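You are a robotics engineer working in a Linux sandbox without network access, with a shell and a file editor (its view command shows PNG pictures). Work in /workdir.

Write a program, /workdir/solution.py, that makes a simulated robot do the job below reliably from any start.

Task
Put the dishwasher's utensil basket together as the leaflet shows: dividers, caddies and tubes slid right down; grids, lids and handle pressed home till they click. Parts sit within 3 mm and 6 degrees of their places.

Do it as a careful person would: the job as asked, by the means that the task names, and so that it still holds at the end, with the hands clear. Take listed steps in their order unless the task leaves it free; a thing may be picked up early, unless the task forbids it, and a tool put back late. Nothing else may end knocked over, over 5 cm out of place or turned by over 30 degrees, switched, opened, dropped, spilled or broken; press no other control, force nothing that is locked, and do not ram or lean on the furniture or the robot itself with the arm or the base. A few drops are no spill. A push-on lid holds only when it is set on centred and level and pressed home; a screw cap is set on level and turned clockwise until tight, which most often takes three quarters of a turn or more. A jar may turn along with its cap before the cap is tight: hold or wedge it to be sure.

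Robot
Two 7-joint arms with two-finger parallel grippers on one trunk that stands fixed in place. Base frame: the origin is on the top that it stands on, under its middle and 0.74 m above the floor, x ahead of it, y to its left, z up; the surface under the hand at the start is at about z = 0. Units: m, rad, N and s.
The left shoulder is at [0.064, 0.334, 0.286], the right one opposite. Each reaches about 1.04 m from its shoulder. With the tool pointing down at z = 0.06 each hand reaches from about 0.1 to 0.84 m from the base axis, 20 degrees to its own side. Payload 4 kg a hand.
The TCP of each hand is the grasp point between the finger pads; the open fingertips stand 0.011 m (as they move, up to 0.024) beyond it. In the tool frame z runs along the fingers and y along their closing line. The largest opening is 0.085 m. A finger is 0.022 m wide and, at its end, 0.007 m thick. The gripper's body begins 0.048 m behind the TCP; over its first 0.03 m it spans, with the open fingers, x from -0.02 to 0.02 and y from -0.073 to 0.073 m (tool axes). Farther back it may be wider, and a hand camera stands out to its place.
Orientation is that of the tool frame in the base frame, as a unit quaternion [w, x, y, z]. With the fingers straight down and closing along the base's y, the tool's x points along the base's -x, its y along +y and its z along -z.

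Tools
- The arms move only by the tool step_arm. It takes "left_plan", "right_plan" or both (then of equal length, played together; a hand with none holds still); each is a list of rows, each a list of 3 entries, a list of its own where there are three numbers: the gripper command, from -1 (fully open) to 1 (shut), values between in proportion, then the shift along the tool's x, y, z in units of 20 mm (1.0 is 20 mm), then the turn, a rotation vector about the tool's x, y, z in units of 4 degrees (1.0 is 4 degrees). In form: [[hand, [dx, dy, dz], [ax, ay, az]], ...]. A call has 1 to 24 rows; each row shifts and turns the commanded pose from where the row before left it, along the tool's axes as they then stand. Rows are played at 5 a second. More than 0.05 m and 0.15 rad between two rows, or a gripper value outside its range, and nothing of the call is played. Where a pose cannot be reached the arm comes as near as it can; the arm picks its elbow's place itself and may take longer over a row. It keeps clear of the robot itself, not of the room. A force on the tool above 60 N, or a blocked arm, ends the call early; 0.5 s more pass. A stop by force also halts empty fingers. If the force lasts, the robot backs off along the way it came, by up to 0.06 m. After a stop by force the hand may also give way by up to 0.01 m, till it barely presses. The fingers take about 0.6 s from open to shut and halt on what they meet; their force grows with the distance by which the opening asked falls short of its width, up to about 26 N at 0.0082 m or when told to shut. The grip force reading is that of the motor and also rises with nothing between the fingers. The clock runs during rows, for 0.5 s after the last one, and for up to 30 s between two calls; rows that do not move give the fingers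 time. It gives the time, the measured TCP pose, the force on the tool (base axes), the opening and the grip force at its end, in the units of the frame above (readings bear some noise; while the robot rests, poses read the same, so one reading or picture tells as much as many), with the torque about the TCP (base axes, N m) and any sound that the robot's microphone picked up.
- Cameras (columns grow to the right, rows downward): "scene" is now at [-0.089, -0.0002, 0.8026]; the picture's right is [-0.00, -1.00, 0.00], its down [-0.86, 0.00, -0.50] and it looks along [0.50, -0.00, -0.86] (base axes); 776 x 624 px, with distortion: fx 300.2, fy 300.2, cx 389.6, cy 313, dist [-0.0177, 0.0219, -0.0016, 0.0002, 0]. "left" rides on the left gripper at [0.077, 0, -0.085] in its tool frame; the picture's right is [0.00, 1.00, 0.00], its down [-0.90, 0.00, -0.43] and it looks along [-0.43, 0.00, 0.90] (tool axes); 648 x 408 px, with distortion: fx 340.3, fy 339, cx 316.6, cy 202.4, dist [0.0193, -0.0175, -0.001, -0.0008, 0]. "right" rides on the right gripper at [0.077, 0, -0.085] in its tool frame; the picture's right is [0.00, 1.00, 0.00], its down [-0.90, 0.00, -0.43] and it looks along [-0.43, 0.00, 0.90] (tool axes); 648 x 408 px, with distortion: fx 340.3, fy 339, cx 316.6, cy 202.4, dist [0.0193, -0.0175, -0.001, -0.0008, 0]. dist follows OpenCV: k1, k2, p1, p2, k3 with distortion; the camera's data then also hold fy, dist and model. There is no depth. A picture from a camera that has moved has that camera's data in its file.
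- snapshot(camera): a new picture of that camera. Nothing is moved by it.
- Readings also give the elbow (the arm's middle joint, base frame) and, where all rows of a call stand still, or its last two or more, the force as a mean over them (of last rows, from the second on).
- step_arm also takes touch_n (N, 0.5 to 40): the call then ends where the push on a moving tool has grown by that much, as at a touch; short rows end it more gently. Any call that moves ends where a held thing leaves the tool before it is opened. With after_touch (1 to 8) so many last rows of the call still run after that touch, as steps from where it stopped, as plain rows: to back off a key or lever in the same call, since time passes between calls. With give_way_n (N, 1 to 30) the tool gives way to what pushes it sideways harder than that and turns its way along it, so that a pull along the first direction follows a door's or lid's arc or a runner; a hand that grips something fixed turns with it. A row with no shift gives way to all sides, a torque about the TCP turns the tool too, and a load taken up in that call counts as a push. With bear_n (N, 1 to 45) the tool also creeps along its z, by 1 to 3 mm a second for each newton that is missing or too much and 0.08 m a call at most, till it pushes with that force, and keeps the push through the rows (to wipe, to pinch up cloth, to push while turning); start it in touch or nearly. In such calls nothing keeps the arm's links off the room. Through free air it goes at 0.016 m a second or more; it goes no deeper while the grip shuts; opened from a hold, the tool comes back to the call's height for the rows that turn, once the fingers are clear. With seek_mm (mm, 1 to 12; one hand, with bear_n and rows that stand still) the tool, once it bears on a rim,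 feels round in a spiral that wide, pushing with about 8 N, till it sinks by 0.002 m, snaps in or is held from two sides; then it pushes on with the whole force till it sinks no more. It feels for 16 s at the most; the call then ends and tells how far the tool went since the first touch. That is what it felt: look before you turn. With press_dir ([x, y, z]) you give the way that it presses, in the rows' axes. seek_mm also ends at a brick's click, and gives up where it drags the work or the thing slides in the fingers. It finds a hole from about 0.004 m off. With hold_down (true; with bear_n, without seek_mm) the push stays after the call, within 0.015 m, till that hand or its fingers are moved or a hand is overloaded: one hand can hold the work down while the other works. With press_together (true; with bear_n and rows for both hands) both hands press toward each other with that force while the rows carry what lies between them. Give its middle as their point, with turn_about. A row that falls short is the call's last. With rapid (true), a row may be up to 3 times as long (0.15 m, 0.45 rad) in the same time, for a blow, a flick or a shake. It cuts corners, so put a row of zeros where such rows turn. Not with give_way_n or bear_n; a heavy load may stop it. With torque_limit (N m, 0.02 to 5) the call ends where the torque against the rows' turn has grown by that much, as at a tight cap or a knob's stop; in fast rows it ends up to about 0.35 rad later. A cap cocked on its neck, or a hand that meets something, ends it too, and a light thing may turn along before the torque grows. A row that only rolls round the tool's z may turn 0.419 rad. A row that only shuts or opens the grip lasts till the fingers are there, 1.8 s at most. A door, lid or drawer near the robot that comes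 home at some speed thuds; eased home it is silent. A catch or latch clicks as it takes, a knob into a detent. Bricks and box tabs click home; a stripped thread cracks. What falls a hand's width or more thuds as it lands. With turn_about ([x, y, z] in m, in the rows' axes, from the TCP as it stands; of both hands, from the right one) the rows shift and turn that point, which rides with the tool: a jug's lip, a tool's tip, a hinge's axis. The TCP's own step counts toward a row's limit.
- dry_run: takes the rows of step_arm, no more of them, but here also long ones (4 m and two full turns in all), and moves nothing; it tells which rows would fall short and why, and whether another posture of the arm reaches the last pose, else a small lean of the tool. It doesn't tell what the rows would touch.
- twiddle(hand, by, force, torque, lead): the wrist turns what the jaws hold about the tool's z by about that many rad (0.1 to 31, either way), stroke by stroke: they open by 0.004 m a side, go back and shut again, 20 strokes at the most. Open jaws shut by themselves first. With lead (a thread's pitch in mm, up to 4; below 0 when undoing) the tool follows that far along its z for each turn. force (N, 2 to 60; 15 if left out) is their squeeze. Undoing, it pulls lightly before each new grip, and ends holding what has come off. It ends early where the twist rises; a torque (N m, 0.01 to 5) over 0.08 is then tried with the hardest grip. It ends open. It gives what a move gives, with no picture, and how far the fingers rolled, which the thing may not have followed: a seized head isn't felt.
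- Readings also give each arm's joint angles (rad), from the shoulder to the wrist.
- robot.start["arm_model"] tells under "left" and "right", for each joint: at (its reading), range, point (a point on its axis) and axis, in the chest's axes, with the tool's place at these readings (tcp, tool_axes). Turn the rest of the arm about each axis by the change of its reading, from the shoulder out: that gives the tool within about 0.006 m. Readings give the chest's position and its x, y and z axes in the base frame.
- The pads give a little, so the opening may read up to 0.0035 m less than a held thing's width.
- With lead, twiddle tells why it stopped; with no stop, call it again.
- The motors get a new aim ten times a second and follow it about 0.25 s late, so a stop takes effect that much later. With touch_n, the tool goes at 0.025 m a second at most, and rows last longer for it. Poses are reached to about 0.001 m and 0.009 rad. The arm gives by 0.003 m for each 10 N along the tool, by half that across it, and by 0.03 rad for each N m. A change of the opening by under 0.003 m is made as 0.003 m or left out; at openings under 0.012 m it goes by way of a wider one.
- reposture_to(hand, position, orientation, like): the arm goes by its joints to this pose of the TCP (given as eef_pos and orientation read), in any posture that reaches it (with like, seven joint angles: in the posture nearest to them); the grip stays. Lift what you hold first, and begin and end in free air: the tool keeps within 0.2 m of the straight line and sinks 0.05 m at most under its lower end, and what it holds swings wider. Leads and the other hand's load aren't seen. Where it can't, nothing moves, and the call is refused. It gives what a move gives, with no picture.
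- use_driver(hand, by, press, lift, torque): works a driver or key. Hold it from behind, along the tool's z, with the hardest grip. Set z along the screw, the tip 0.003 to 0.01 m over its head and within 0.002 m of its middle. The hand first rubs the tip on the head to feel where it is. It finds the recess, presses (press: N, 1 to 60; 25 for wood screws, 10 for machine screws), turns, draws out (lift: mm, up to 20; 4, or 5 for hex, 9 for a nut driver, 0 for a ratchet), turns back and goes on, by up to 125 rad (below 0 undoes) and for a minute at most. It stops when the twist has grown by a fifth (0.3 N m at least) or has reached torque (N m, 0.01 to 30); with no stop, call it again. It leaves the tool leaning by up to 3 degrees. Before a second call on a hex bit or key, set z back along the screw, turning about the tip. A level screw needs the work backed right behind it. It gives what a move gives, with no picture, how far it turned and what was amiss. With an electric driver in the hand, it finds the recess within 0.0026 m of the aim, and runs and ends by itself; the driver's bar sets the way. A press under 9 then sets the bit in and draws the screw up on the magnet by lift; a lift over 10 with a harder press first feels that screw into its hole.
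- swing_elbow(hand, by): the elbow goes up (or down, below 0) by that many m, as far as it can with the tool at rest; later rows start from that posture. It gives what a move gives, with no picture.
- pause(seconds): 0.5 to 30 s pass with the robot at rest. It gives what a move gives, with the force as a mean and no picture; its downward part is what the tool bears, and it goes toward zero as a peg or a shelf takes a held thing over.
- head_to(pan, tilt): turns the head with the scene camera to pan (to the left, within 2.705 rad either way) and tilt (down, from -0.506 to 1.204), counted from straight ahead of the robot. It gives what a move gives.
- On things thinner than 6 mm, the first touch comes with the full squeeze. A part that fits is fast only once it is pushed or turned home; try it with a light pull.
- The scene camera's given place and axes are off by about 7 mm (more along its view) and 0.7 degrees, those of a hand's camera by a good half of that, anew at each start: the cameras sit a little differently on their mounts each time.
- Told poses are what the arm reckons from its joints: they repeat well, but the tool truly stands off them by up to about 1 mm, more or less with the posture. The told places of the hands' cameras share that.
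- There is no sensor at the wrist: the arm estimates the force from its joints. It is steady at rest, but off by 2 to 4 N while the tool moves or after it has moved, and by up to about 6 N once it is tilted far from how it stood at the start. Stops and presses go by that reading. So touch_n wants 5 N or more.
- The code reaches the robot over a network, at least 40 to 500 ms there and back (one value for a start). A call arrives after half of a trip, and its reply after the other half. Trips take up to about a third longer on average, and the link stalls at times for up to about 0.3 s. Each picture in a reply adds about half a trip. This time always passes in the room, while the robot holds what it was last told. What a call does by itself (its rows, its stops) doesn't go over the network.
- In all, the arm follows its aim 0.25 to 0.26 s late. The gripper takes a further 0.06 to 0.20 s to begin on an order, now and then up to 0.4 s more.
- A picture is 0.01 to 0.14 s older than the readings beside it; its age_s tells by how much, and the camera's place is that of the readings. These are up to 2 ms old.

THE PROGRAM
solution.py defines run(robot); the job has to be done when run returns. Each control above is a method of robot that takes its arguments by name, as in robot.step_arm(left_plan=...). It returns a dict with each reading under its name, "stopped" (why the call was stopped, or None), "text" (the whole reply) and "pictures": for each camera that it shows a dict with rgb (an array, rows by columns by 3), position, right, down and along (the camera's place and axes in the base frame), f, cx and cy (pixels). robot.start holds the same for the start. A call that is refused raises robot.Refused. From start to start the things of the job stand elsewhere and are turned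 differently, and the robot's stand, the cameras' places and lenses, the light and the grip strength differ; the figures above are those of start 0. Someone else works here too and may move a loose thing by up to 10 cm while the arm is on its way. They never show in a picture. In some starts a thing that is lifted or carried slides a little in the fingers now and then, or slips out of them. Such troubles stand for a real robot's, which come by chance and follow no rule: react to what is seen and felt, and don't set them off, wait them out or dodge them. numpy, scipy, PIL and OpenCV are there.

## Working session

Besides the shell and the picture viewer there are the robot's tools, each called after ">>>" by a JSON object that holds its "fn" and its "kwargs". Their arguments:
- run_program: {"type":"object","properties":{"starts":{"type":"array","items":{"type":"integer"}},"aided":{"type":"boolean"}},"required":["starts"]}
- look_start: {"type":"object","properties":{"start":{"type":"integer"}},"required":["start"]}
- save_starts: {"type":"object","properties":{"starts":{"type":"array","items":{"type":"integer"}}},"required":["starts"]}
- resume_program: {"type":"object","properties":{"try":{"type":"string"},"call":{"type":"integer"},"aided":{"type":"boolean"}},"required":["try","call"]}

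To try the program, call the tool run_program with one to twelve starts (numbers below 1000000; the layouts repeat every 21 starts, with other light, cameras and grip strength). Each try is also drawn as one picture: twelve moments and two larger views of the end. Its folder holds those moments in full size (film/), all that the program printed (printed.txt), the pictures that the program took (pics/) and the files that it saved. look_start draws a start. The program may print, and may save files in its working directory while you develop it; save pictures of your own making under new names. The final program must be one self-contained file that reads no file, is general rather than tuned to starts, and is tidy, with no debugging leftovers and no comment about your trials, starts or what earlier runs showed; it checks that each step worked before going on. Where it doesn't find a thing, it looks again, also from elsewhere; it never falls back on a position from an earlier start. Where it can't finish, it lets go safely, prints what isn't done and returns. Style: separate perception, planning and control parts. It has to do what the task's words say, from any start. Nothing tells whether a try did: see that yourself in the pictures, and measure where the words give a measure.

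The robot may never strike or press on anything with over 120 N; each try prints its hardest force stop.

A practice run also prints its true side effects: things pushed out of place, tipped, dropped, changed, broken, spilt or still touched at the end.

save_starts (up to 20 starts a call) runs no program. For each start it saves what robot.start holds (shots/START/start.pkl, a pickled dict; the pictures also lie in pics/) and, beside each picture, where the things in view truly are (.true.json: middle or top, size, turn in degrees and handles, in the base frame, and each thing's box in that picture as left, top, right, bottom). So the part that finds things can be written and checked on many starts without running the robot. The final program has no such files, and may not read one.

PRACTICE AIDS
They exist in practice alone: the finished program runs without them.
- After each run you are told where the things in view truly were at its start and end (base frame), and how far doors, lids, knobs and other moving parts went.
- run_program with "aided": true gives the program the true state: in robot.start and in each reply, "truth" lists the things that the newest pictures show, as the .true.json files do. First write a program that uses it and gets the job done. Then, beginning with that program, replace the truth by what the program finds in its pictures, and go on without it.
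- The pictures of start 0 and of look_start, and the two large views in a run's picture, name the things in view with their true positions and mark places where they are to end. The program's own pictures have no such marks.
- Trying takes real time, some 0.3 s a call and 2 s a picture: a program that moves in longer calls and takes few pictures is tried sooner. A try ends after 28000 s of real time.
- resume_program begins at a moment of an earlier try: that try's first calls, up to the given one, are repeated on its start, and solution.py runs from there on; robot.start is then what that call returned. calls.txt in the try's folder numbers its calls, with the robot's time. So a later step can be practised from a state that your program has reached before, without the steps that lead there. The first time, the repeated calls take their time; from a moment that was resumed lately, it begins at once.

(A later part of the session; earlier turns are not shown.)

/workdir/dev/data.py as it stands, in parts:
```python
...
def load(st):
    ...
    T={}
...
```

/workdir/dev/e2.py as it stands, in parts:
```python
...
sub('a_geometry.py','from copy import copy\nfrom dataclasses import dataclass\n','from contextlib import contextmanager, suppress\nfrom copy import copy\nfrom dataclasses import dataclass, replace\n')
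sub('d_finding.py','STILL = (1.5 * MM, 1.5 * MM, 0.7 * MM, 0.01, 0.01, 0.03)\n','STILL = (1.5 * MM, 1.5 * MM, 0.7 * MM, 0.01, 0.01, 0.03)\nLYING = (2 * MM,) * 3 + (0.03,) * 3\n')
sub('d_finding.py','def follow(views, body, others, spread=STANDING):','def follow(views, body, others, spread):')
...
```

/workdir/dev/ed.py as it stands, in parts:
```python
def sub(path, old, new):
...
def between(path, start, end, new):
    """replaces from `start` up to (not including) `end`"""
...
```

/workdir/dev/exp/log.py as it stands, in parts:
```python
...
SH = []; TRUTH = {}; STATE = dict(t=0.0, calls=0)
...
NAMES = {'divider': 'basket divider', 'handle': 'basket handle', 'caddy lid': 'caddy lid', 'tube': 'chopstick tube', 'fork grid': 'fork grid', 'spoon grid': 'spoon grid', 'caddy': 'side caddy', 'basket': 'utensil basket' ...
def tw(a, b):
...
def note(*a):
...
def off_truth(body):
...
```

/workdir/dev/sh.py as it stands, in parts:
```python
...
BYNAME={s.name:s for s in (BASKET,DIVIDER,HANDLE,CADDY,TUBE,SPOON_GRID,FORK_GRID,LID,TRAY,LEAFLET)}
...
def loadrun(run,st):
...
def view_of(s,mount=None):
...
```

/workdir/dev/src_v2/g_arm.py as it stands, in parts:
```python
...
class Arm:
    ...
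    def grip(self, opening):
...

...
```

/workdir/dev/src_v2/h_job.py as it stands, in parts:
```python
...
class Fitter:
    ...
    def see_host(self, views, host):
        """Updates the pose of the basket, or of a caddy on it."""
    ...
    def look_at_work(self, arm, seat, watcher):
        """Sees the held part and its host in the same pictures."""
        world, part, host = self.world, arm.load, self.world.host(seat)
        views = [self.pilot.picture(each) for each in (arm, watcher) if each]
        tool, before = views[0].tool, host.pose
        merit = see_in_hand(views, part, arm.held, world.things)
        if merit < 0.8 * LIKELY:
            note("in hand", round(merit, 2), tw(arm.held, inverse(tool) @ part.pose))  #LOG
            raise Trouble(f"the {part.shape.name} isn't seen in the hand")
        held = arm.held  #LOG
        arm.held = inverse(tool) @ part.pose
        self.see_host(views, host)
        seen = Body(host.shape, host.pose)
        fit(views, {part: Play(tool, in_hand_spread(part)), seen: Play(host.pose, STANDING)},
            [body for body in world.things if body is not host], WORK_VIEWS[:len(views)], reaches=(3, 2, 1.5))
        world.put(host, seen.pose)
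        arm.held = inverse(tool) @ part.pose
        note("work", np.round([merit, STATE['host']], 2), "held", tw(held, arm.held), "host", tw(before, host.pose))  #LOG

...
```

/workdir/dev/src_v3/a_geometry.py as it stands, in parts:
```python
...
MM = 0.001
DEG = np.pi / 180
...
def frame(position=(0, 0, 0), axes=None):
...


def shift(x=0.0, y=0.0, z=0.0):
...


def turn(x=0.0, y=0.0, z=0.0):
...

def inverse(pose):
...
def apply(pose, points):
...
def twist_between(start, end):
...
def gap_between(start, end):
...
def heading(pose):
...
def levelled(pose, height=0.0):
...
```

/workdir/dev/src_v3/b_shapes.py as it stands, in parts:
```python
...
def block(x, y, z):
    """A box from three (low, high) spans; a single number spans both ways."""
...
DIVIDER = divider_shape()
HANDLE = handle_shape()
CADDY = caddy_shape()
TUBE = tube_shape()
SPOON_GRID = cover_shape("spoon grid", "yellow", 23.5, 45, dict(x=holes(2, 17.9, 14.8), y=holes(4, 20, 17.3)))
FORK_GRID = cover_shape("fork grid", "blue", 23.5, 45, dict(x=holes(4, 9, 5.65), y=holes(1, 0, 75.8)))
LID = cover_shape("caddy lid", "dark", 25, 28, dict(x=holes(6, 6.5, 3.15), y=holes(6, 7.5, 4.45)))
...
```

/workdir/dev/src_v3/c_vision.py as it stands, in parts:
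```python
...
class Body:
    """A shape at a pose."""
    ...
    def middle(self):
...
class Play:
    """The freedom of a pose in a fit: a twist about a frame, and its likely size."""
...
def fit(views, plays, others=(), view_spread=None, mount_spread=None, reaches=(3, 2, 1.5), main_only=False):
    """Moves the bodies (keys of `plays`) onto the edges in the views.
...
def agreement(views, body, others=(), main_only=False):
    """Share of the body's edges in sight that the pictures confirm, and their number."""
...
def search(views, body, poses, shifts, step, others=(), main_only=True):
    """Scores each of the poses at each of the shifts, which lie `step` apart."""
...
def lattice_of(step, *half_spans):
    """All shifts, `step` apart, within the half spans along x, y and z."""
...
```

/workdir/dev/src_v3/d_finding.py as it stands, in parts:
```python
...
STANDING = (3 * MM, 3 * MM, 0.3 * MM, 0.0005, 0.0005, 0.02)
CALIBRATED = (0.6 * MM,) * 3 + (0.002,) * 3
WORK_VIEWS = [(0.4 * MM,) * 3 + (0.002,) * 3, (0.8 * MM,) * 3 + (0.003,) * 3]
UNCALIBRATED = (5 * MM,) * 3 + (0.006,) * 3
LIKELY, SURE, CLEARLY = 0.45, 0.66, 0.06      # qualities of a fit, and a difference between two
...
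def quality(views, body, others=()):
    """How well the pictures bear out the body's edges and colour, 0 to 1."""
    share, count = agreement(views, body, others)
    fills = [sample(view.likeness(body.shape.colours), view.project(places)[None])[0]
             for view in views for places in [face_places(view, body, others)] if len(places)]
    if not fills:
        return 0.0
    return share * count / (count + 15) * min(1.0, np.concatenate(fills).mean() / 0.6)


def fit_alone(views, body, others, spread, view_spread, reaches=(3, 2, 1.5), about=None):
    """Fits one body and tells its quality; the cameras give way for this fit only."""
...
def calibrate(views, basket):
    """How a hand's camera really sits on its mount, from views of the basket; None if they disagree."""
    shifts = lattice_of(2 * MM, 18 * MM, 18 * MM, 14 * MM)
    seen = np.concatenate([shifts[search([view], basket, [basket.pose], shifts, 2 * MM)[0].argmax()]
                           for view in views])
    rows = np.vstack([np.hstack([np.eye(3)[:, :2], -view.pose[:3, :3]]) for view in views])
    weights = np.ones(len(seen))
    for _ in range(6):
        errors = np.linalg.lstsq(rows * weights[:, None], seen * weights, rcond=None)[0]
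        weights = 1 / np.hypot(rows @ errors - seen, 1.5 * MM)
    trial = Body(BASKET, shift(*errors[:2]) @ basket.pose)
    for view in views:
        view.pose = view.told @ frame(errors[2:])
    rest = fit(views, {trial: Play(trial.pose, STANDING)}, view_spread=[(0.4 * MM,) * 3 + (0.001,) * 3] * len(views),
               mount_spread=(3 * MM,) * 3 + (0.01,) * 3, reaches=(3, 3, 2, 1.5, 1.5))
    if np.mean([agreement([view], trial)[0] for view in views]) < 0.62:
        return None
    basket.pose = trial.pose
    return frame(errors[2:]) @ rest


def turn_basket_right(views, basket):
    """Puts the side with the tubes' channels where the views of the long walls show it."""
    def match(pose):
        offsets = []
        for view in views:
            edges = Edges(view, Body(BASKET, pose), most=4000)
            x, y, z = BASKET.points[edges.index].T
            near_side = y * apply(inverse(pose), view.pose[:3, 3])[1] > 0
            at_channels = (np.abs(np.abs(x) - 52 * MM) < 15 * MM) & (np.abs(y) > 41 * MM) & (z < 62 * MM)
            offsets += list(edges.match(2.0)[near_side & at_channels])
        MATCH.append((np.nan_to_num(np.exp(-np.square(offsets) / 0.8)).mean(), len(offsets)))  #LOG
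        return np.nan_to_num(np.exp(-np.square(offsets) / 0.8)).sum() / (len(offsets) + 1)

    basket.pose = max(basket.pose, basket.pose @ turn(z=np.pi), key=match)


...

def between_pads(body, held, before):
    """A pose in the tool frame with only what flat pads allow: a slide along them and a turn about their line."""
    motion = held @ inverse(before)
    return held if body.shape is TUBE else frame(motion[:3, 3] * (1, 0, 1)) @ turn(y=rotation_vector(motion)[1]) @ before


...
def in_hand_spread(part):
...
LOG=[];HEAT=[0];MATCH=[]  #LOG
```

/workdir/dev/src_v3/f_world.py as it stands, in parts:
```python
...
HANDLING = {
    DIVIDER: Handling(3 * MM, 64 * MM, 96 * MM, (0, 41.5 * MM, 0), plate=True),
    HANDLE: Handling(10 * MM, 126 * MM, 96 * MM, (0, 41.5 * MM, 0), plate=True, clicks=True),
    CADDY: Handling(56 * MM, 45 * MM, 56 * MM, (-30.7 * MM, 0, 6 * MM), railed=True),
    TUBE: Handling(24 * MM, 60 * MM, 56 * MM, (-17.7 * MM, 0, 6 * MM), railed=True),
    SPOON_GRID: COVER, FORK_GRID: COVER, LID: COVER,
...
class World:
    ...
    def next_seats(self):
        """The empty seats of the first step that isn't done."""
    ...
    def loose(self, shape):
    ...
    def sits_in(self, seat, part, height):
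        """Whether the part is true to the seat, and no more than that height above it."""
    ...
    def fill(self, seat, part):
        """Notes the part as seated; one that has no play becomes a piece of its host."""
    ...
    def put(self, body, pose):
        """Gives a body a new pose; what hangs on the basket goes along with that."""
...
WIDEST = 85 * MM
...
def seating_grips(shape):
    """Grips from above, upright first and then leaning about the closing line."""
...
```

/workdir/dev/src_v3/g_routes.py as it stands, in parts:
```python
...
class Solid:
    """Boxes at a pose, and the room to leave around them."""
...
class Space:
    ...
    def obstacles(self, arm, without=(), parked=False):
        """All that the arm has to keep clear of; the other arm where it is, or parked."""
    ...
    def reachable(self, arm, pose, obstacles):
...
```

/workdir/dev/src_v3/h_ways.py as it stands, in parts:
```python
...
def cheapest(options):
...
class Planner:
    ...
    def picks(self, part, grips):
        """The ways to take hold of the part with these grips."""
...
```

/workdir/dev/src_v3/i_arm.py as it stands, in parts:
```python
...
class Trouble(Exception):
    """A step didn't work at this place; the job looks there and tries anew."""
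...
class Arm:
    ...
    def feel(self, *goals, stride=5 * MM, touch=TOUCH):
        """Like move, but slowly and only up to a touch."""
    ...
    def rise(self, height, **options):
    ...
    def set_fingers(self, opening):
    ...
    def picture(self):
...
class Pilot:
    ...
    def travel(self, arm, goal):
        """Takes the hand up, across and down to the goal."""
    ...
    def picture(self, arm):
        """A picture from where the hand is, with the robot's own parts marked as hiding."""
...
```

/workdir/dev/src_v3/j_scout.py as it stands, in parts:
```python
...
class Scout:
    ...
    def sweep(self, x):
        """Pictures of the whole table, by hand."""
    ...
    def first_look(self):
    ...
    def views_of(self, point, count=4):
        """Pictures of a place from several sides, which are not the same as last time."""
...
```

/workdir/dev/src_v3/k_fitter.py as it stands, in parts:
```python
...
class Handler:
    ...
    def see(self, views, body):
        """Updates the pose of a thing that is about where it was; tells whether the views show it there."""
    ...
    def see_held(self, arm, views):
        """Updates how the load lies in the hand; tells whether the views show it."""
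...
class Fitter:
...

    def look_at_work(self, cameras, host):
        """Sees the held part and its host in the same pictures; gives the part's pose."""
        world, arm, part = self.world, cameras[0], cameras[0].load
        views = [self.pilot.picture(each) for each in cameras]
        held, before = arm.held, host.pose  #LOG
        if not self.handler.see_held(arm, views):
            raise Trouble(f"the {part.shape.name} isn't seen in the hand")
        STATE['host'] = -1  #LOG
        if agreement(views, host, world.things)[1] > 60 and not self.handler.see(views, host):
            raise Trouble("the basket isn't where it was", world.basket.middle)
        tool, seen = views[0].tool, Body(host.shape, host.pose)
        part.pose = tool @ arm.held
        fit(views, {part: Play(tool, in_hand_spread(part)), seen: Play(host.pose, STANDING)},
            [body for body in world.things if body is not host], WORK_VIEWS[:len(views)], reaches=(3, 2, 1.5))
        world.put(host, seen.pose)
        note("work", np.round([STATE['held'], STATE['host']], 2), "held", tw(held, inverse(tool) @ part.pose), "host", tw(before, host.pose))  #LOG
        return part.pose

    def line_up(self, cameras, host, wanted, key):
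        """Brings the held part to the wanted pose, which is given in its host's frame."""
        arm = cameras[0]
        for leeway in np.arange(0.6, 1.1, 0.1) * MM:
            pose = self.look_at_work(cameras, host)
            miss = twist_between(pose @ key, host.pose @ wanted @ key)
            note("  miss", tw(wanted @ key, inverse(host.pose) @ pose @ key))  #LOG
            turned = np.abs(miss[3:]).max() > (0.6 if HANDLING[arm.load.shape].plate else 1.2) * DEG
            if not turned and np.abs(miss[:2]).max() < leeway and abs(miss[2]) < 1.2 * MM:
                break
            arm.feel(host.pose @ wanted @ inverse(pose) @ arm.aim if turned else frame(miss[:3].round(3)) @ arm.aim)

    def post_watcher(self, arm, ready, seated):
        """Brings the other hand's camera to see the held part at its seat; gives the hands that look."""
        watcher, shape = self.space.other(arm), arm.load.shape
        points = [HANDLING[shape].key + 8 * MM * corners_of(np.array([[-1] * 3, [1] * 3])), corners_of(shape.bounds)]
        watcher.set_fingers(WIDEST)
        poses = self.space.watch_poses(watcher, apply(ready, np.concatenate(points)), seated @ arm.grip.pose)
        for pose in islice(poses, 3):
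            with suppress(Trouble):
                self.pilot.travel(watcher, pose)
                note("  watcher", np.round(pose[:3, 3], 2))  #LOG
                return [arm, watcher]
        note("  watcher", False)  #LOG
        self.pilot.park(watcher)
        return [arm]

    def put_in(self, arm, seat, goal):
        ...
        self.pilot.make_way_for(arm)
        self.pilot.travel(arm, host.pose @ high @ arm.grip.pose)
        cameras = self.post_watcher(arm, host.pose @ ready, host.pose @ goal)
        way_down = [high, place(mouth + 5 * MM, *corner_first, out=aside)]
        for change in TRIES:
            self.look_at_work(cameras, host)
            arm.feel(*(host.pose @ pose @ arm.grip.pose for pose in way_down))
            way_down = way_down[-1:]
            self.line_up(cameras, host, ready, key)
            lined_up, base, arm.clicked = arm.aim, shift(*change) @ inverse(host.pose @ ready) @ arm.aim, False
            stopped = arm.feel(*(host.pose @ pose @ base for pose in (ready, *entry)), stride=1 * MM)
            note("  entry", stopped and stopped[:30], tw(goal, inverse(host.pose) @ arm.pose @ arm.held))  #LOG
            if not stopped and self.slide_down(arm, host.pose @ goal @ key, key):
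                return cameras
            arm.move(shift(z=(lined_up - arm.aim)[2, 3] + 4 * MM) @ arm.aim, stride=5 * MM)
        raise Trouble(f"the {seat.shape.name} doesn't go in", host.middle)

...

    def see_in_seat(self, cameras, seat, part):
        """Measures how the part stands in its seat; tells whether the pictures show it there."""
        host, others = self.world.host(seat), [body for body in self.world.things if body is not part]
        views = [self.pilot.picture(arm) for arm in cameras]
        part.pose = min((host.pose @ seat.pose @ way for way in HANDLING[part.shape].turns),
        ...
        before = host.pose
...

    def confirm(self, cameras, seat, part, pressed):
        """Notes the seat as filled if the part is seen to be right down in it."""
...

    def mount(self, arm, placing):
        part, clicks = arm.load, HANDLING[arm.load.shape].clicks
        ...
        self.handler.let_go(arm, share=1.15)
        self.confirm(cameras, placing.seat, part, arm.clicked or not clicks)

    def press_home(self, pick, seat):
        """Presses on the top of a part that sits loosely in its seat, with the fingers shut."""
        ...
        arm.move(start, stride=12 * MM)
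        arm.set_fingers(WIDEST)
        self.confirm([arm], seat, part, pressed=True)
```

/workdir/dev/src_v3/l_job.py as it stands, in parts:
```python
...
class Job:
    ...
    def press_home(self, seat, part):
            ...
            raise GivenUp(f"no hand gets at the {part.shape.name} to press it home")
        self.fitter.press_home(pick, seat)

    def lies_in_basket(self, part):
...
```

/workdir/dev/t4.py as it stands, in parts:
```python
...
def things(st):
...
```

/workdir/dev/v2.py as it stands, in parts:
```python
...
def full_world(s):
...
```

View /tmp/o.png

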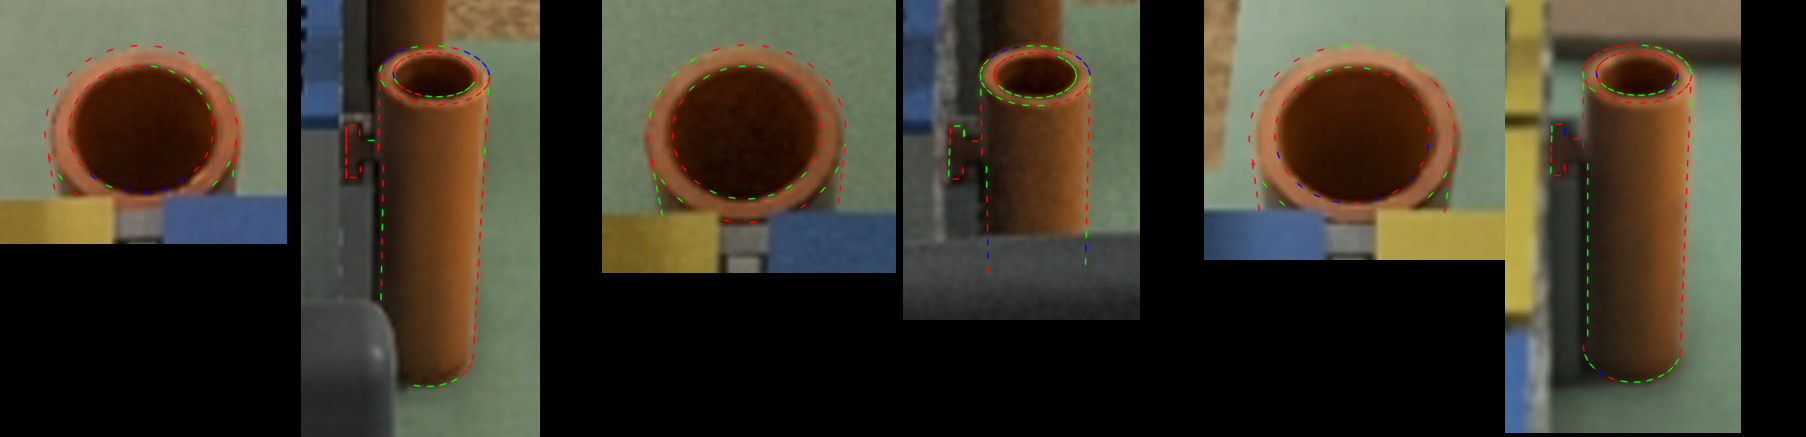

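```bash
cd /workdir/dev; cat ed.py; python3 - <<'E'
from ed import *
sub('d_finding.py','''def turn_basket_right(''','''def register(views, basket, others):
    """Moves the basket as the first view shows it, and the other cameras till they agree; tells how well they do."""
    shifts = lattice_of(1 * MM, 4 * MM, 4 * MM, 0)
    seen = [shifts[sum(search([view], basket, [basket.pose], shifts, 1 * MM, others, main_only)[0]
                       for main_only in (True, False)).argmax()] for view in views]
    basket.pose = frame(seen[0]) @ basket.pose
    for view, offset in zip(views, seen):
        view.pose = frame(seen[0] - offset) @ view.pose
    fit(views, {basket: Play(basket.pose, STANDING)}, others, work_spreads(views))
    return agreement(views, basket, others)[0]


def work_spreads(views):
    """How far the working hand's camera and the ones that look on may be off."""
    return [(0.4 * MM,) * 3 + (0.002,) * 3] + [(1 * MM,) * 3 + (0.004,) * 3] * (len(views) - 1)


def turn_basket_right(''')
sub('d_finding.py','''WORK_VIEWS = [(0.4 * MM,) * 3 + (0.002,) * 3, (0.8 * MM,) * 3 + (0.003,) * 3]
''','')
sub('d_finding.py','''CALIBRATED = (''','''HANGING = (1 * MM, 1 * MM, 0.3 * MM, 0.003, 0.003, 0.02)
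CALIBRATED = (''')
between('k_fitter.py','    def look_at_work(','    def line_up(','''    def agree_on_basket(self, views):
        """Brings the views in line with one another by the basket, which they all show."""
        world, told = self.world, [view.pose for view in views]
        others = [body for body in world.things if body is not world.basket]
        for _ in range(2):
            seen = Body(world.basket.shape, levelled(world.basket.pose))
            STATE['host'] = register(views, seen, others)  #LOG
            if STATE['host'] > LIKELY + 0.1:  #LOG if register(views, seen, others) > LIKELY + 0.1:
                return world.put(world.basket, seen.pose)
            for view, pose in zip(views, told):
                view.pose = pose
            self.handler.see(views, world.basket)
        raise Trouble("the basket isn't where it was", world.basket.middle)

    def look_at_work(self, cameras, seat):
        """Sees the held part and its seat's host in the same pictures; gives the part's pose."""
        world, arm, part, host = self.world, cameras[0], cameras[0].load, self.world.host(seat)
        views = [self.pilot.picture(each) for each in cameras]
        held, before = arm.held, host.pose  #LOG
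        self.agree_on_basket(views)
        views[0].tool = tool = views[0].pose @ inverse(arm.camera @ arm.mount)
        if not self.handler.see_held(arm, views):
            raise Trouble(f"the {part.shape.name} isn't seen in the hand")
        seen = Body(host.shape, world.basket.pose @ seat.on.pose if seat.on else host.pose)
        part.pose = tool @ arm.held
        fit(views, {part: Play(tool, in_hand_spread(part)), seen: Play(seen.pose, HANGING if seat.on else STANDING)},
            [body for body in world.things if body is not host], work_spreads(views))
        world.put(host, seen.pose)
        note("work", np.round([STATE['held'], STATE['host']], 2), "held", tw(held, inverse(tool) @ part.pose), "host", tw(before, host.pose))  #LOG
        return part.pose

''')
E
cat build.py
```

```text
def sub(path, old, new):
    path='/workdir/dev/src/'+path if '/' not in path else path
    s=open(path).read()
    assert s.count(old)==1, (path, s.count(old), old)
    open(path,'w').write(s.replace(old,new))
def between(path, start, end, new):
    """replaces from `start` up to (not including) `end`"""
    path='/workdir/dev/src/'+path if '/' not in path else path
    s=open(path).read()
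    assert s.count(start)==1, (path, s.count(start), start)
    i=s.index(start); j=s.index(end,i+1) if end else len(s)
    open(path,'w').write(s[:i]+new+s[j:])
"""build.py [extra files]: concatenates src/*.py into solution.py; with extras the #LOG lines are kept"""
import sys,glob,re
files=sorted(glob.glob('/workdir/dev/src/*.py'))+sys.argv[1:]
drop=('#DEV',) if sys.argv[1:] else ('#DEV','#LOG')
parts=[''.join(l for l in open(f) if not l.rstrip().endswith(drop)).strip('\n') for f in files]
open('/workdir/solution.py','w').write('\n\n\n'.join(parts)+'\n')
print(sum(p.count('\n') for p in parts),'lines')Traceback (most recent call last):
  File "<stdin>", line 22, in <module>
  File "/workdir/dev/ed.py", line 4, in sub
    assert s.count(old)==1, (path, s.count(old), old)
           ^^^^^^^^^^^^^^^
AssertionError: ('/workdir/dev/src/d_finding.py', 2, 'CALIBRATED = (')
```

```bash
cd /workdir/dev; python3 - <<'E'
from ed import *
sub('d_finding.py','''
CALIBRATED = (''','''
HANGING = (1 * MM, 1 * MM, 0.3 * MM, 0.003, 0.003, 0.02)
CALIBRATED = (''')
between('k_fitter.py','    def look_at_work(','    def post_watcher(','''    def agree_on_basket(self, views):
        """Brings the views in line with one another by the basket, which they all show."""
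        world, told = self.world, [view.pose for view in views]
        others = [body for body in world.things if body is not world.basket]
        for _ in range(2):
            seen = Body(world.basket.shape, levelled(world.basket.pose))
            merit = register(views, seen, others)
            STATE['host'] = merit  #LOG
            if merit > LIKELY + 0.1:
                return world.put(world.basket, seen.pose)
            note("basket?", round(merit, 2), tw(world.basket.pose, seen.pose))  #LOG
            for view, pose in zip(views, told):
                view.pose = pose
            self.handler.see(views, world.basket)
        raise Trouble("the basket isn't where it was", world.basket.middle)

    def look_at_work(self, cameras, seat):
        """Sees the held part and its seat's host in the same pictures; gives the part's pose."""
        world, arm, part, host = self.world, cameras[0], cameras[0].load, self.world.host(seat)
        views = [self.pilot.picture(each) for each in cameras]
        held, before = arm.held, host.pose  #LOG
        self.agree_on_basket(views)
        views[0].tool = tool = views[0].pose @ inverse(arm.camera @ arm.mount)
        if not self.handler.see_held(arm, views):
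            raise Trouble(f"the {part.shape.name} isn't seen in the hand")
        seen = Body(host.shape, world.basket.pose @ seat.on.pose if seat.on else host.pose)
        part.pose = tool @ arm.held
        fit(views, {part: Play(tool, in_hand_spread(part)), seen: Play(seen.pose, HANGING if seat.on else STANDING)},
            [body for body in world.things if body is not host], work_spreads(views))
        world.put(host, seen.pose)
        note("work", np.round([STATE['held'], STATE['host']], 2), "held", tw(held, inverse(tool) @ part.pose), "host", tw(before, host.pose))  #LOG
        return part.pose

    def line_up(self, cameras, seat, wanted, key):
        """Brings the held part to the wanted pose, which is given in the frame of the seat's host."""
        arm, host = cameras[0], self.world.host(seat)
        for leeway in np.arange(0.6, 1.1, 0.1) * MM:
            pose = self.look_at_work(cameras, seat)
            miss = twist_between(pose @ key, host.pose @ wanted @ key)
            note("  miss", tw(wanted @ key, inverse(host.pose) @ pose @ key))  #LOG
            turned = np.abs(miss[3:]).max() > (0.6 if HANDLING[arm.load.shape].plate else 1.2) * DEG
            if not turned and np.abs(miss[:2]).max() < leeway and abs(miss[2]) < 1.2 * MM:
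                break
            arm.feel(host.pose @ wanted @ inverse(pose) @ arm.aim if turned else frame(miss[:3].round(3)) @ arm.aim)

''')
sub('k_fitter.py','''            self.look_at_work(cameras, host)
''','''            self.look_at_work(cameras, seat)
''')
sub('k_fitter.py','self.line_up(cameras, host, ready, key)','self.line_up(cameras, seat, ready, key)')
between('k_fitter.py','    def see_in_seat(','    def mount(','''    def confirm(self, views, seat, part):
        """Notes the seat as filled if the views show the part right down in it."""
        world, host = self.world, self.world.host(seat)
        self.agree_on_basket(views)
        home = min((host.pose @ seat.pose @ way for way in HANDLING[part.shape].turns),
                   key=lambda pose: gap_between(pose, part.pose)[1])
        merit = see_in_seat(views, part, home, world.things)
        note("  seat", round(merit, 2), np.round(self.world.offset(seat, part) / ((MM,) * 3 + (DEG,) * 3), 1), off_truth(part))  #LOG
        if merit < LIKELY or not world.sits_in(seat, part, 2.5 * MM):
            raise Trouble(f"the {part.shape.name} isn't home", part.middle)
        world.fill(seat, part)

''')
sub('k_fitter.py','''        self.confirm(cameras, placing.seat, part, arm.clicked or not clicks)
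''','''        if clicks and not arm.clicked:
            raise Trouble(f"the {part.shape.name} didn't click", part.middle)
        self.confirm([self.pilot.picture(each) for each in cameras], placing.seat, part)
''')
sub('k_fitter.py','''        arm.set_fingers(WIDEST)
        self.confirm([arm], seat, part, pressed=True)
''','')
sub('k_fitter.py','def press_home(self, pick, seat):','def press_home(self, pick):')
sub('l_job.py','''        self.fitter.press_home(pick, seat)
''','''        self.fitter.press_home(pick)
        self.fitter.confirm(self.scout.views_of(part.middle), seat, part)
''')
sub('d_finding.py','''def between_pads(''','''def see_in_seat(views, part, home, others):
    """Finds how the part stands in its seat, where it may not be right down; tells the quality."""
    results, rest = [], [other for other in others if other is not part]
    for height in np.arange(0, 10, 3) * MM:
        trial = Body(part.shape, shift(z=height) @ home)
        merit = fit_alone(views, trial, rest, (1 * MM, 1 * MM, 1.5 * MM) + (0.02,) * 3, (0.3 * MM,) * 3 + (0.001,) * 3)
        results.append((merit + agreement(views, trial, rest, True)[0], merit, trial.pose))
    _, merit, part.pose = max(results, key=lambda result: result[0])
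    return merit


def between_pads(''')
sub('d_finding.py','''min(1.0, np.concatenate(fills).mean() / 0.6)''','''min(1.0, np.concatenate(fills).mean() / (0.35 if body.shape is TUBE else 0.6))''')
E
cat > v4.py <<'E'
"""offline: register + see_in_seat on all pairs after let go"""
from v2 import *
import time
for st in map(int,sys.argv[2:]):
  sh=loadrun(int(sys.argv[1]),st)
  for k in range(19,len(sh)-1):
    a,b=sh[k],sh[k+1]
    if sh[k-2]['load'] and a['cam']==sh[k-2]['cam'] and not a['load'] and b['cam']!=a['cam'] and b['t']-a['t']<4:
        w=full_world(a); vs=[view_of(a),view_of(b)]; t0=time.time()
        shape=BYNAME[sh[k-2]['load']]
        part,seat=min(((p,s) for p in w.loose(shape) for s in w.next_seats()),key=lambda ps:np.linalg.norm((w.host(ps[1]).pose@ps[1].pose)[:3,3]-ps[0].pose[:3,3]))
        seen=Body(w.basket.shape,levelled(w.basket.pose)); m=register(vs,seen,w.things[1:]); d=tw(w.basket.pose,seen.pose); w.put(w.basket,seen.pose)
        host=w.host(seat)
        home=min((host.pose@seat.pose@way for way in HANDLING[shape].turns),key=lambda p:gap_between(p,part.pose)[1])
        q=see_in_seat(vs,part,home,w.things)
        print(st,k,shape.name,round(m,2),d[[0,1,5]],round(q,2),w.offset(seat,part)/((MM,)*3+(DEG,)*3),round(time.time()-t0,1))
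E
(python3 v4.py 15 8 6 > /tmp/a.txt &  python3 v4.py 15 4 3 > /tmp/b.txt; wait); cat /tmp/a.txt /tmp/b.txt
```

```text
8 24 divider 0.72 [-0.1  0.2  0.1] 0.8 [ 0.2  0.1  0.1 -0.2 -0.   0.4] 0.3
8 35 divider 0.74 [ 0.7  0.1 -0.1] 0.71 [-0.2  0.3 -0.2  0.1  0.3  0.1] 0.3
8 44 spoon grid 0.78 [-1.   1.1  0.2] 0.74 [ 0.2  0.1  0.3 -0.3  0.3 -0. ] 0.3
8 53 spoon grid 0.72 [-0.   0.7 -0. ] 0.76 [ 0.1  0.1  0.8 -0.3 -0.7 -0.1] 0.3
8 62 fork grid 0.74 [-0.8 -1.2  0.1] 0.75 [ 0.  -0.1 -0.3  0.2 -0.6 -0.1] 0.4
8 73 fork grid 0.74 [-1.1  0.7 -0.1] 0.71 [ 0.1 -0.   0.1  0.   0.5 -0.2] 0.4
8 82 caddy 0.76 [-0.2  0.2  0. ] 0.76 [ 0.5 -0.1 -0.6 -0.1  0.1  0. ] 0.4
8 94 caddy 0.72 [ 0.5  0.3 -0.1] 0.7 [ 0.2  0.1 -0.1  0.1  0.1  0.1] 0.4
8 169 caddy lid 0.77 [ 1.3 -0.6 -0.2] 0.72 [-1.8 -0.5  0.2 -0.4  0.1 -0.7] 0.4
8 183 caddy lid 0.72 [ 2.4 -0.9 -0. ] 0.7 [ 0.6  1.9 -0.   0.5 -0.7  0.3] 0.3
8 194 tube 0.75 [-0.7 -0.4 -0.4] 0.64 [-0.4 -0.1 -0.8  0.4  0.7  0.3] 0.3
8 203 tube 0.71 [-0.2  0.1 -0.2] 0.61 [-0.6  0.3 -0.6 -0.4  1.3  0.1] 0.3
8 219 handle 0.71 [ 1.2 -0.7  0.1] 0.72 [-0.4  0.3 -0.2  0.4  0.2 -0. ] 0.4
6 25 divider 0.74 [ 1.  -0.   0.4] 0.79 [ 0.7  0.3  0.4  0.3 -0.7 -0.2] 0.3
6 34 divider 0.73 [ 0.8 -0.2  0.1] 0.76 [ 0.   0.1 -0.   0.1  0.   0.1] 0.3
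6 43 spoon grid 0.77 [-0.3 -0.3  0.5] 0.72 [-0.1  0.2  0.2 -0.  -0.1  0. ] 0.4
6 52 spoon grid 0.73 [-0.5  1.3  0.3] 0.76 [ 0.   0.1  0.4 -0.7 -0.6 -0.1] 0.3
6 61 fork grid 0.76 [ 1.6 -1.7 -0.2] 0.68 [ 0.   0.1  0.  -0.2 -0.4 -0.2] 0.4
6 70 fork grid 0.79 [ 0.1  0.6 -0.1] 0.69 [-0.2  0.2 -0.4  0.   0.4 -0. ] 0.4
6 79 caddy 0.75 [-0.  -0.4  0. ] 0.73 [ 0.  -0.2 -0.5 -0.1 -0.   0.2] 0.4
6 90 caddy 0.76 [-0.3 -0.6  0.2] 0.66 [ 0.3 -0.  -0.5  0.1 -0.2  0.1] 0.4
6 99 caddy lid 0.7 [-0.9 -0.8 -0.1] 0.62 [-0.6  1.7 -0.  -0.2  0.7  0.1] 0.3
6 110 caddy lid 0.7 [-0.9 -1.9  0.5] 0.62 [ 0.6 -1.1 -0.   0.3  0.5 -1. ] 0.3
6 121 tube 0.71 [-0.2  0.3 -0.2] 0.64 [-0.1 -0.3 -0.5  0.3  0.4  0.8] 0.3
6 130 tube 0.7 [ 0.1  0.9 -0.2] 0.59 [-0.7 -0.4 -0.  -0.   0.6 -0.5] 0.3
6 141 handle 0.7 [ 1.3 -1.4  0.4] 0.7 [-0.1 -0.1 -0.6  0.1  0.   0.1] 0.4
4 28 divider 0.76 [-0.8 -0.1 -0.2] 0.83 [ 0.3  0.1  0.1  0.1 -0.1 -0.1] 0.3
4 37 divider 0.76 [-0.   0.1 -0. ] 0.83 [ 0.2  0.3  0.2 -0.   0.1 -0. ] 0.3
4 46 spoon grid 0.82 [-0.1 -0.4 -0.1] 0.75 [-0.1 -0.1  0.4 -0.   0.1 -0.1] 0.3
4 55 spoon grid 0.74 [-0.3  0.7  0.1] 0.83 [-0.   0.1 -0.1 -0.   0.   0. ] 0.3
4 66 fork grid 0.8 [-0.1 -1.4 -0. ] 0.75 [-0.1 -0.   0.   0.1  0.1 -0.3] 0.4
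4 75 fork grid 0.74 [0.  2.  0.1] 0.76 [ 0.  -0.1 -0.2  0.2  0.5 -0.3] 0.4
4 84 caddy 0.76 [-0.  0. -0.] 0.79 [ 0.3  0.  -0.3 -0.   0.1  0.1] 0.4
4 95 caddy 0.75 [-0.1 -0.3 -0.1] 0.77 [-0.4  0.  -0.   0.1  0.1 -0. ] 0.4
4 104 caddy lid 0.79 [ 0.9 -0.7 -0.1] 0.69 [-0.4 -1.1  0.2  0.1 -0.7  0. ] 0.4
4 113 caddy lid 0.77 [-0.2 -1.  -0.2] 0.69 [-0.6  1.6 -0.  -0.1 -0.4  0.5] 0.3
4 122 tube 0.78 [-0.3 -0.1 -0.1] 0.68 [-0.5  0.2 -0.6  0.2  0.6  0.5] 0.3
4 129 tube 0.79 [-0.9 -0.   0.4] 0.69 [-1.  -0.3 -0.5  0.2  1.1 -0.3] 0.3
4 151 handle 0.75 [-0.1 -1.  -0.2] 0.63 [-0.5 -0.4 -0.  -0.5  0.3  0. ] 0.4
3 26 divider 0.73 [0.4 0.4 0.1] 0.68 [ 0.4  0.2  0.2  0.1 -0.2 -0.1] 0.3
3 35 divider 0.74 [ 1.   0.2 -0.1] 0.59 [-0.1 -0.1 -0.   0.1  0.2  0.1] 0.3
3 44 spoon grid 0.78 [ 0.6 -0.5  0. ] 0.71 [-0.1  0.1  0.2 -0.2 -0.  -0. ] 0.4
3 53 spoon grid 0.75 [-0.4  1.8 -0.1] 0.77 [-0.  -0.2  0.7 -0.2 -0.8 -0.1] 0.4
3 62 fork grid 0.77 [-0.6 -0.   0.1] 0.74 [ 0.   0.  -0.2 -0.4 -0.2 -0. ] 0.4
3 71 fork grid 0.74 [0.7 0.6 0.3] 0.67 [-0.1  0.  -0.3 -0.3  0.6  0. ] 0.3
3 80 caddy 0.7 [-0.1 -0.1  0.1] 0.73 [-0.  -0.1 -0.3  0.   0.2 -0. ] 0.4
3 91 caddy 0.69 [0.2 0.2 0. ] 0.72 [ 0.2 -0.4 -0.2  0.  -0.1  0.2] 0.4
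3 100 caddy lid 0.77 [-0.1 -0.3 -0.1] 0.69 [-1.2  0.4  0.  -0.6 -0.1  0.1] 0.4
3 109 caddy lid 0.69 [ 0.4  0.2 -0. ] 0.67 [-1.   0.2 -0.2  0.2 -0.7  0.7] 0.3
3 120 tube 0.75 [-0.  -1.   0.2] 0.69 [-0.3  0.7 -0.9  0.2  0.9  0.6] 0.3
3 129 tube 0.73 [-0.2 -0.   0.1] 0.66 [-0.3  0.3 -0.7  0.   1.4 -0.4] 0.3
3 138 handle 0.71 [-0.4 -0.2  0. ] 0.62 [ 0.1  0.1 -0.2 -0.1 -0.2  0.4] 0.4
```

```bash
cd /workdir/dev; python3 - <<'E'
from ed import *
sub('k_fitter.py','''    def look_at_work(self, cameras, seat):''','''    def see_host(self, views, seat):
        self.agree_on_basket(views)
        if seat.on:
            seat.on.part.pose = self.world.basket.pose @ seat.on.pose
            fit_alone(views, seat.on.part, self.world.things, HANGING, REGISTERED)

    def look_at_work(self, cameras, seat):''')
sub('k_fitter.py','''        self.agree_on_basket(views)
        views[0].tool''','''        self.see_host(views, seat)
        views[0].tool''')
sub('k_fitter.py','''        seen = Body(host.shape, world.basket.pose @ seat.on.pose if seat.on else host.pose)
''','''        seen = Body(host.shape, host.pose)
''')
sub('k_fitter.py','''        self.agree_on_basket(views)
        home =''','''        self.see_host(views, seat)
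        home =''')
sub('d_finding.py','''(0.02,) * 3, (0.3 * MM,) * 3 + (0.001,) * 3)''','''(0.02,) * 3, REGISTERED)''')
sub('d_finding.py','''
CALIBRATED = (''','''
REGISTERED = (0.3 * MM,) * 3 + (0.001,) * 3
CALIBRATED = (''')
sub('d_finding.py','''view_spread=[(0.4 * MM,) * 3 + (0.001,) * 3] * len(views),''','''view_spread=[REGISTERED] * len(views),''')
E
cat > exp/drop1.py <<'E'
def experiment(job):
    job.scout.first_look()
    w = job.world; rng = np.random.default_rng(int(w.basket.middle[0] * 1e6))
    for shape in (HANDLE, TUBE, DIVIDER, CADDY, LID, SPOON_GRID, FORK_GRID):
        for part in w.loose(shape):
            try:
                pick = cheapest(job.planner.picks(part, seating_grips(shape)))
                if not pick: note('no pick', shape.name); continue
                arm = pick.arm; origin = part.pose
                job.handler.pick(pick)
                for _ in range(30):
                    mode = rng.uniform()
                    if mode < 0.4: spot = apply(w.basket.pose, [rng.uniform(-.13, .13), rng.uniform(-.06, .04), 0])
                    else: spot = origin[:3, 3] + rng.uniform(0.1, 0.8) * (w.basket.pose[:3, 3] - origin[:3, 3]) + rng.uniform(-.08, .03, 3)
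                    goal = shift(spot[0], spot[1], 0.135) @ turn(z=heading(origin) + rng.uniform(-1.5, 1.5)) @ turn(*rng.normal(0, 0.08, 2), 0) @ pick.grip.pose
                    if job.space.reachable(arm, goal, job.space.obstacles(arm)): break
                job.pilot.travel(arm, goal)
                arm.load = None; arm.set_fingers(min(WIDEST, pick.grip.width + 12 * MM)); w.things.remove(part)
                arm.rise(30 * MM)
                n = len(SH)
                job.scout.views_of(np.array([spot[0], spot[1], 0.03]))
                c = [t for t in STATE['truth'] if t['name'] == NAMES[shape.name]]
                t = min(c, key=lambda t: np.linalg.norm(t['centre'][:2] - spot[:2])) if c else None
                note('DROP', shape.name, n, len(SH) - n, np.round(spot[:2], 3).tolist(), t and (t['centre'], t['yaw'], t['tilt']))
                if t: job.space.unknown = job.space.unknown + [Solid(frame(t['centre']), block(25, 25, 15))]
            except Trouble as trouble:
                note('TROUBLE', trouble)
                for arm in job.arms:
                    if arm.load: arm.load = None; arm.set_fingers(WIDEST)
                if part in w.things: w.things.remove(part)
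    job.scout.sweep(0.34)
E
python3 build.py exp/log.py exp/drop1.py
```

```text
2556 lines
```

>>> {"fn": "run_program", "kwargs": {"starts": [1,2,5,9], "aided": true}}

```text
start 1: the program ran to its end; ended at 908 s after 386 calls; force stops 0; side effects: none; picture: runs/016_start1/film.png
truly, at the start (base frame, m): utensil basket middle [0.448, 0.058, 0.05], turned -92.0 degrees; basket divider middle [0.4, 0.475, 0.052], turned -90.0 degrees; side caddy middle [0.277, 0.484, 0.039], turned -168.0 degrees; chopstick tube middle [0.456, -0.19, 0.044], turned -180.0 degrees; basket divider middle [0.4, 0.4, 0.052], turned -90.0 degrees; side caddy middle [0.246, 0.329, 0.039], turned 176.0 degrees; chopstick tube middle [0.456, -0.27, 0.044], turned -180.0 degrees; caddy lid middle [0.36, -0.23, 0.017], turned -90.0 degrees; fork grid middle [0.245, -0.152, 0.017], turned -90.0 degrees; spoon grid middle [0.148, -0.248, 0.013], turned 175.0 degrees; caddy lid middle [0.36, -0.308, 0.017], turned -90.0 degrees; fork grid middle [0.245, -0.308, 0.017], turned -90.0 degrees; spoon grid middle [0.37, -0.152, 0.017], turned -90.0 degrees; basket handle middle [0.4, 0.324, 0.082], turned -90.0 degrees; utensil basket leaflet middle [0.626, 0.105, 0.133], turned -87.0 degrees; grid tray middle [0.34, -0.23, 0.006], turned -90.0 degrees
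truly, at the end (base frame, m): utensil basket middle [0.448, 0.058, 0.05], turned -92.0 degrees; basket divider middle [0.302, 0.44, 0.041], turned 102.0 degrees; side caddy middle [0.276, 0.484, 0.039], turned -168.0 degrees; chopstick tube middle [0.454, 0.079, 0.016], turned 135.0 degrees; basket divider middle [0.338, 0.107, 0.002], turned 18.0 degrees; side caddy middle [0.269, 0.299, 0.045], turned 130.0 degrees; chopstick tube middle [0.474, 0.024, 0.02], turned 146.0 degrees; caddy lid middle [0.338, -0.226, 0.017], turned -57.0 degrees; fork grid middle [0.245, -0.152, 0.017], turned -90.0 degrees; spoon grid middle [0.437, 0.014, 0.017], turned 172.0 degrees; caddy lid middle [0.393, -0.114, 0.016], turned -180.0 degrees; fork grid middle [0.265, -0.126, 0.027], turned 22.0 degrees; spoon grid middle [0.322, -0.109, 0.017], turned -134.0 degrees; basket handle middle [0.439, 0.232, 0.003], turned 1.0 degrees; grid tray middle [0.34, -0.23, 0.006], turned -90.0 degrees; divider tray middle [0.34, 0.4, 0.012], turned -90.0 degrees

start 2: the program ran to its end; ended at 1046 s after 415 calls; force stops 0; side effects: none; picture: runs/016_start2/film.png
truly, at the start (base frame, m): utensil basket middle [0.416, 0.052, 0.05], turned 66.0 degrees; basket divider middle [0.424, 0.438, 0.052], turned -91.0 degrees; chopstick tube middle [0.456, -0.19, 0.044], turned -180.0 degrees; basket divider middle [0.423, 0.363, 0.052], turned -91.0 degrees; side caddy middle [0.274, 0.31, 0.039], turned -1.0 degrees; chopstick tube middle [0.456, -0.27, 0.044], turned -180.0 degrees; caddy lid middle [0.36, -0.23, 0.017], turned -90.0 degrees; fork grid middle [0.186, -0.162, 0.017], turned 79.0 degrees; spoon grid middle [0.245, -0.23, 0.017], turned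 -90.0 degrees; caddy lid middle [0.36, -0.308, 0.017], turned -90.0 degrees; fork grid middle [0.245, -0.308, 0.017], turned -90.0 degrees; spoon grid middle [0.37, -0.152, 0.017], turned -90.0 degrees; basket handle middle [0.422, 0.287, 0.082], turned -91.0 degrees; utensil basket leaflet middle [0.64, 0.085, 0.133], turned -90.0 degrees; grid tray middle [0.34, -0.23, 0.006], turned -90.0 degrees
truly, at the end (base frame, m): utensil basket middle [0.416, 0.052, 0.05], turned 65.0 degrees; basket divider middle [0.428, -0.002, 0.049], turned 155.0 degrees; side caddy middle [0.329, 0.113, 0.031], turned 153.0 degrees; chopstick tube middle [0.495, 0.191, 0.012], turned -32.0 degrees; basket divider middle [0.412, 0.05, 0.035], turned 154.0 degrees; side caddy middle [0.403, 0.033, 0.087], turned -25.0 degrees; chopstick tube middle [0.438, -0.218, 0.02], turned 132.0 degrees; caddy lid middle [0.417, -0.257, 0.03], turned -148.0 degrees; fork grid middle [0.186, -0.162, 0.017], turned 79.0 degrees; spoon grid middle [0.213, -0.178, 0.026], turned -32.0 degrees; caddy lid middle [0.404, -0.028, 0.113], turned -106.0 degrees; fork grid middle [0.308, -0.061, 0.015], turned -35.0 degrees; spoon grid middle [0.405, -0.008, 0.132], turned -139.0 degrees; basket handle middle [0.252, 0.112, 0.003], turned 167.0 degrees; grid tray middle [0.34, -0.23, 0.006], turned -90.0 degrees; divider tray middle [0.363, 0.363, 0.012], turned -91.0 degrees

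start 5: the program ran to its end; ended at 970 s after 367 calls; force stops 0; side effects: none; picture: runs/016_start5/film.png
truly, at the start (base frame, m): utensil basket middle [0.436, 0.136, 0.05], turned -82.0 degrees; basket divider middle [0.398, 0.47, 0.052], turned -93.0 degrees; side caddy middle [0.256, 0.45, 0.039], turned 50.0 degrees; chopstick tube middle [0.456, -0.19, 0.044], turned -180.0 degrees; basket divider middle [0.394, 0.395, 0.052], turned -93.0 degrees; side caddy middle [0.247, 0.364, 0.039], turned -85.0 degrees; chopstick tube middle [0.456, -0.27, 0.044], turned -180.0 degrees; caddy lid middle [0.36, -0.23, 0.017], turned -90.0 degrees; fork grid middle [0.143, -0.153, 0.013], turned 164.0 degrees; spoon grid middle [0.245, -0.23, 0.017], turned -90.0 degrees; caddy lid middle [0.36, -0.308, 0.017], turned -90.0 degrees; fork grid middle [0.245, -0.308, 0.017], turned -90.0 degrees; spoon grid middle [0.37, -0.152, 0.017], turned -90.0 degrees; basket handle middle [0.389, 0.319, 0.082], turned -93.0 degrees; grid tray middle [0.34, -0.23, 0.006], turned -90.0 degrees; utensil basket leaflet middle [0.612, 0.052, 0.133], turned -90.0 degrees
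truly, at the end (base frame, m): utensil basket middle [0.435, 0.136, 0.05], turned -82.0 degrees; basket divider middle [0.338, 0.4, 0.018], turned -5.0 degrees; side caddy middle [0.256, 0.451, 0.039], turned 51.0 degrees; chopstick tube middle [0.42, -0.136, 0.023], turned -141.0 degrees; basket divider middle [0.447, 0.107, 0.103], turned -67.0 degrees; side caddy middle [0.241, 0.39, 0.039], turned -93.0 degrees; chopstick tube middle [0.371, -0.004, 0.012], turned 176.0 degrees; caddy lid middle [0.277, 0.069, 0.013], turned 64.0 degrees; fork grid middle [0.418, 0.102, 0.114], turned 146.0 degrees; spoon grid middle [0.405, 0.172, 0.106], turned -51.0 degrees; caddy lid middle [0.333, -0.161, 0.022], turned -91.0 degrees; fork grid middle [0.412, -0.053, 0.013], turned 121.0 degrees; spoon grid middle [0.369, -0.153, 0.017], turned -91.0 degrees; basket handle middle [0.195, 0.216, 0.01], turned 70.0 degrees; grid tray middle [0.34, -0.23, 0.006], turned -90.0 degrees; divider tray middle [0.334, 0.399, 0.012], turned -93.0 degrees

start 9: the program ran to its end; ended at 912 s after 392 calls; force stops 0; side effects: none; picture: runs/016_start9/film.png
truly, at the start (base frame, m): utensil basket middle [0.438, 0.193, 0.05], turned 87.0 degrees; basket divider middle [0.4, 0.525, 0.052], turned -90.0 degrees; side caddy middle [0.291, 0.517, 0.039], turned -23.0 degrees; chopstick tube middle [0.456, -0.14, 0.044], turned -180.0 degrees; basket divider middle [0.4, 0.45, 0.052], turned -90.0 degrees; side caddy middle [0.301, 0.417, 0.039], turned 130.0 degrees; chopstick tube middle [0.456, -0.22, 0.044], turned -180.0 degrees; caddy lid middle [0.36, -0.18, 0.017], turned -90.0 degrees; fork grid middle [0.245, -0.102, 0.017], turned -90.0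 degrees; spoon grid middle [0.245, -0.18, 0.017], turned -90.0 degrees; caddy lid middle [0.36, -0.258, 0.017], turned -90.0 degrees; fork grid middle [0.245, -0.258, 0.017], turned -90.0 degrees; spoon grid middle [0.37, -0.102, 0.017], turned -90.0 degrees; basket handle middle [0.4, 0.374, 0.082], turned -90.0 degrees; utensil basket leaflet middle [0.625, 0.153, 0.133], turned -87.0 degrees; grid tray middle [0.34, -0.18, 0.006], turned -90.0 degrees
truly, at the end (base frame, m): utensil basket middle [0.438, 0.193, 0.05], turned 87.0 degrees; basket divider middle [0.436, 0.223, 0.023], turned -3.0 degrees; side caddy middle [0.307, 0.27, 0.03], turned -131.0 degrees; chopstick tube middle [0.397, -0.021, 0.016], turned -80.0 degrees; basket divider middle [0.399, 0.345, 0.023], turned -85.0 degrees; side caddy middle [0.44, 0.188, 0.107], turned -151.0 degrees; chopstick tube middle [0.503, -0.01, 0.016], turned 72.0 degrees; caddy lid middle [0.45, -0.144, 0.017], turned -36.0 degrees; fork grid middle [0.338, 0.012, 0.013], turned -77.0 degrees; spoon grid middle [0.246, -0.18, 0.017], turned -83.0 degrees; caddy lid middle [0.401, -0.113, 0.023], turned -12.0 degrees; fork grid middle [0.364, -0.051, 0.033], turned -99.0 degrees; spoon grid middle [0.37, -0.102, 0.017], turned -90.0 degrees; basket handle middle [0.393, 0.338, 0.018], turned 95.0 degrees; grid tray middle [0.34, -0.18, 0.006], turned -90.0 degrees; divider tray middle [0.34, 0.45, 0.012], turned -90.0 degrees
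```

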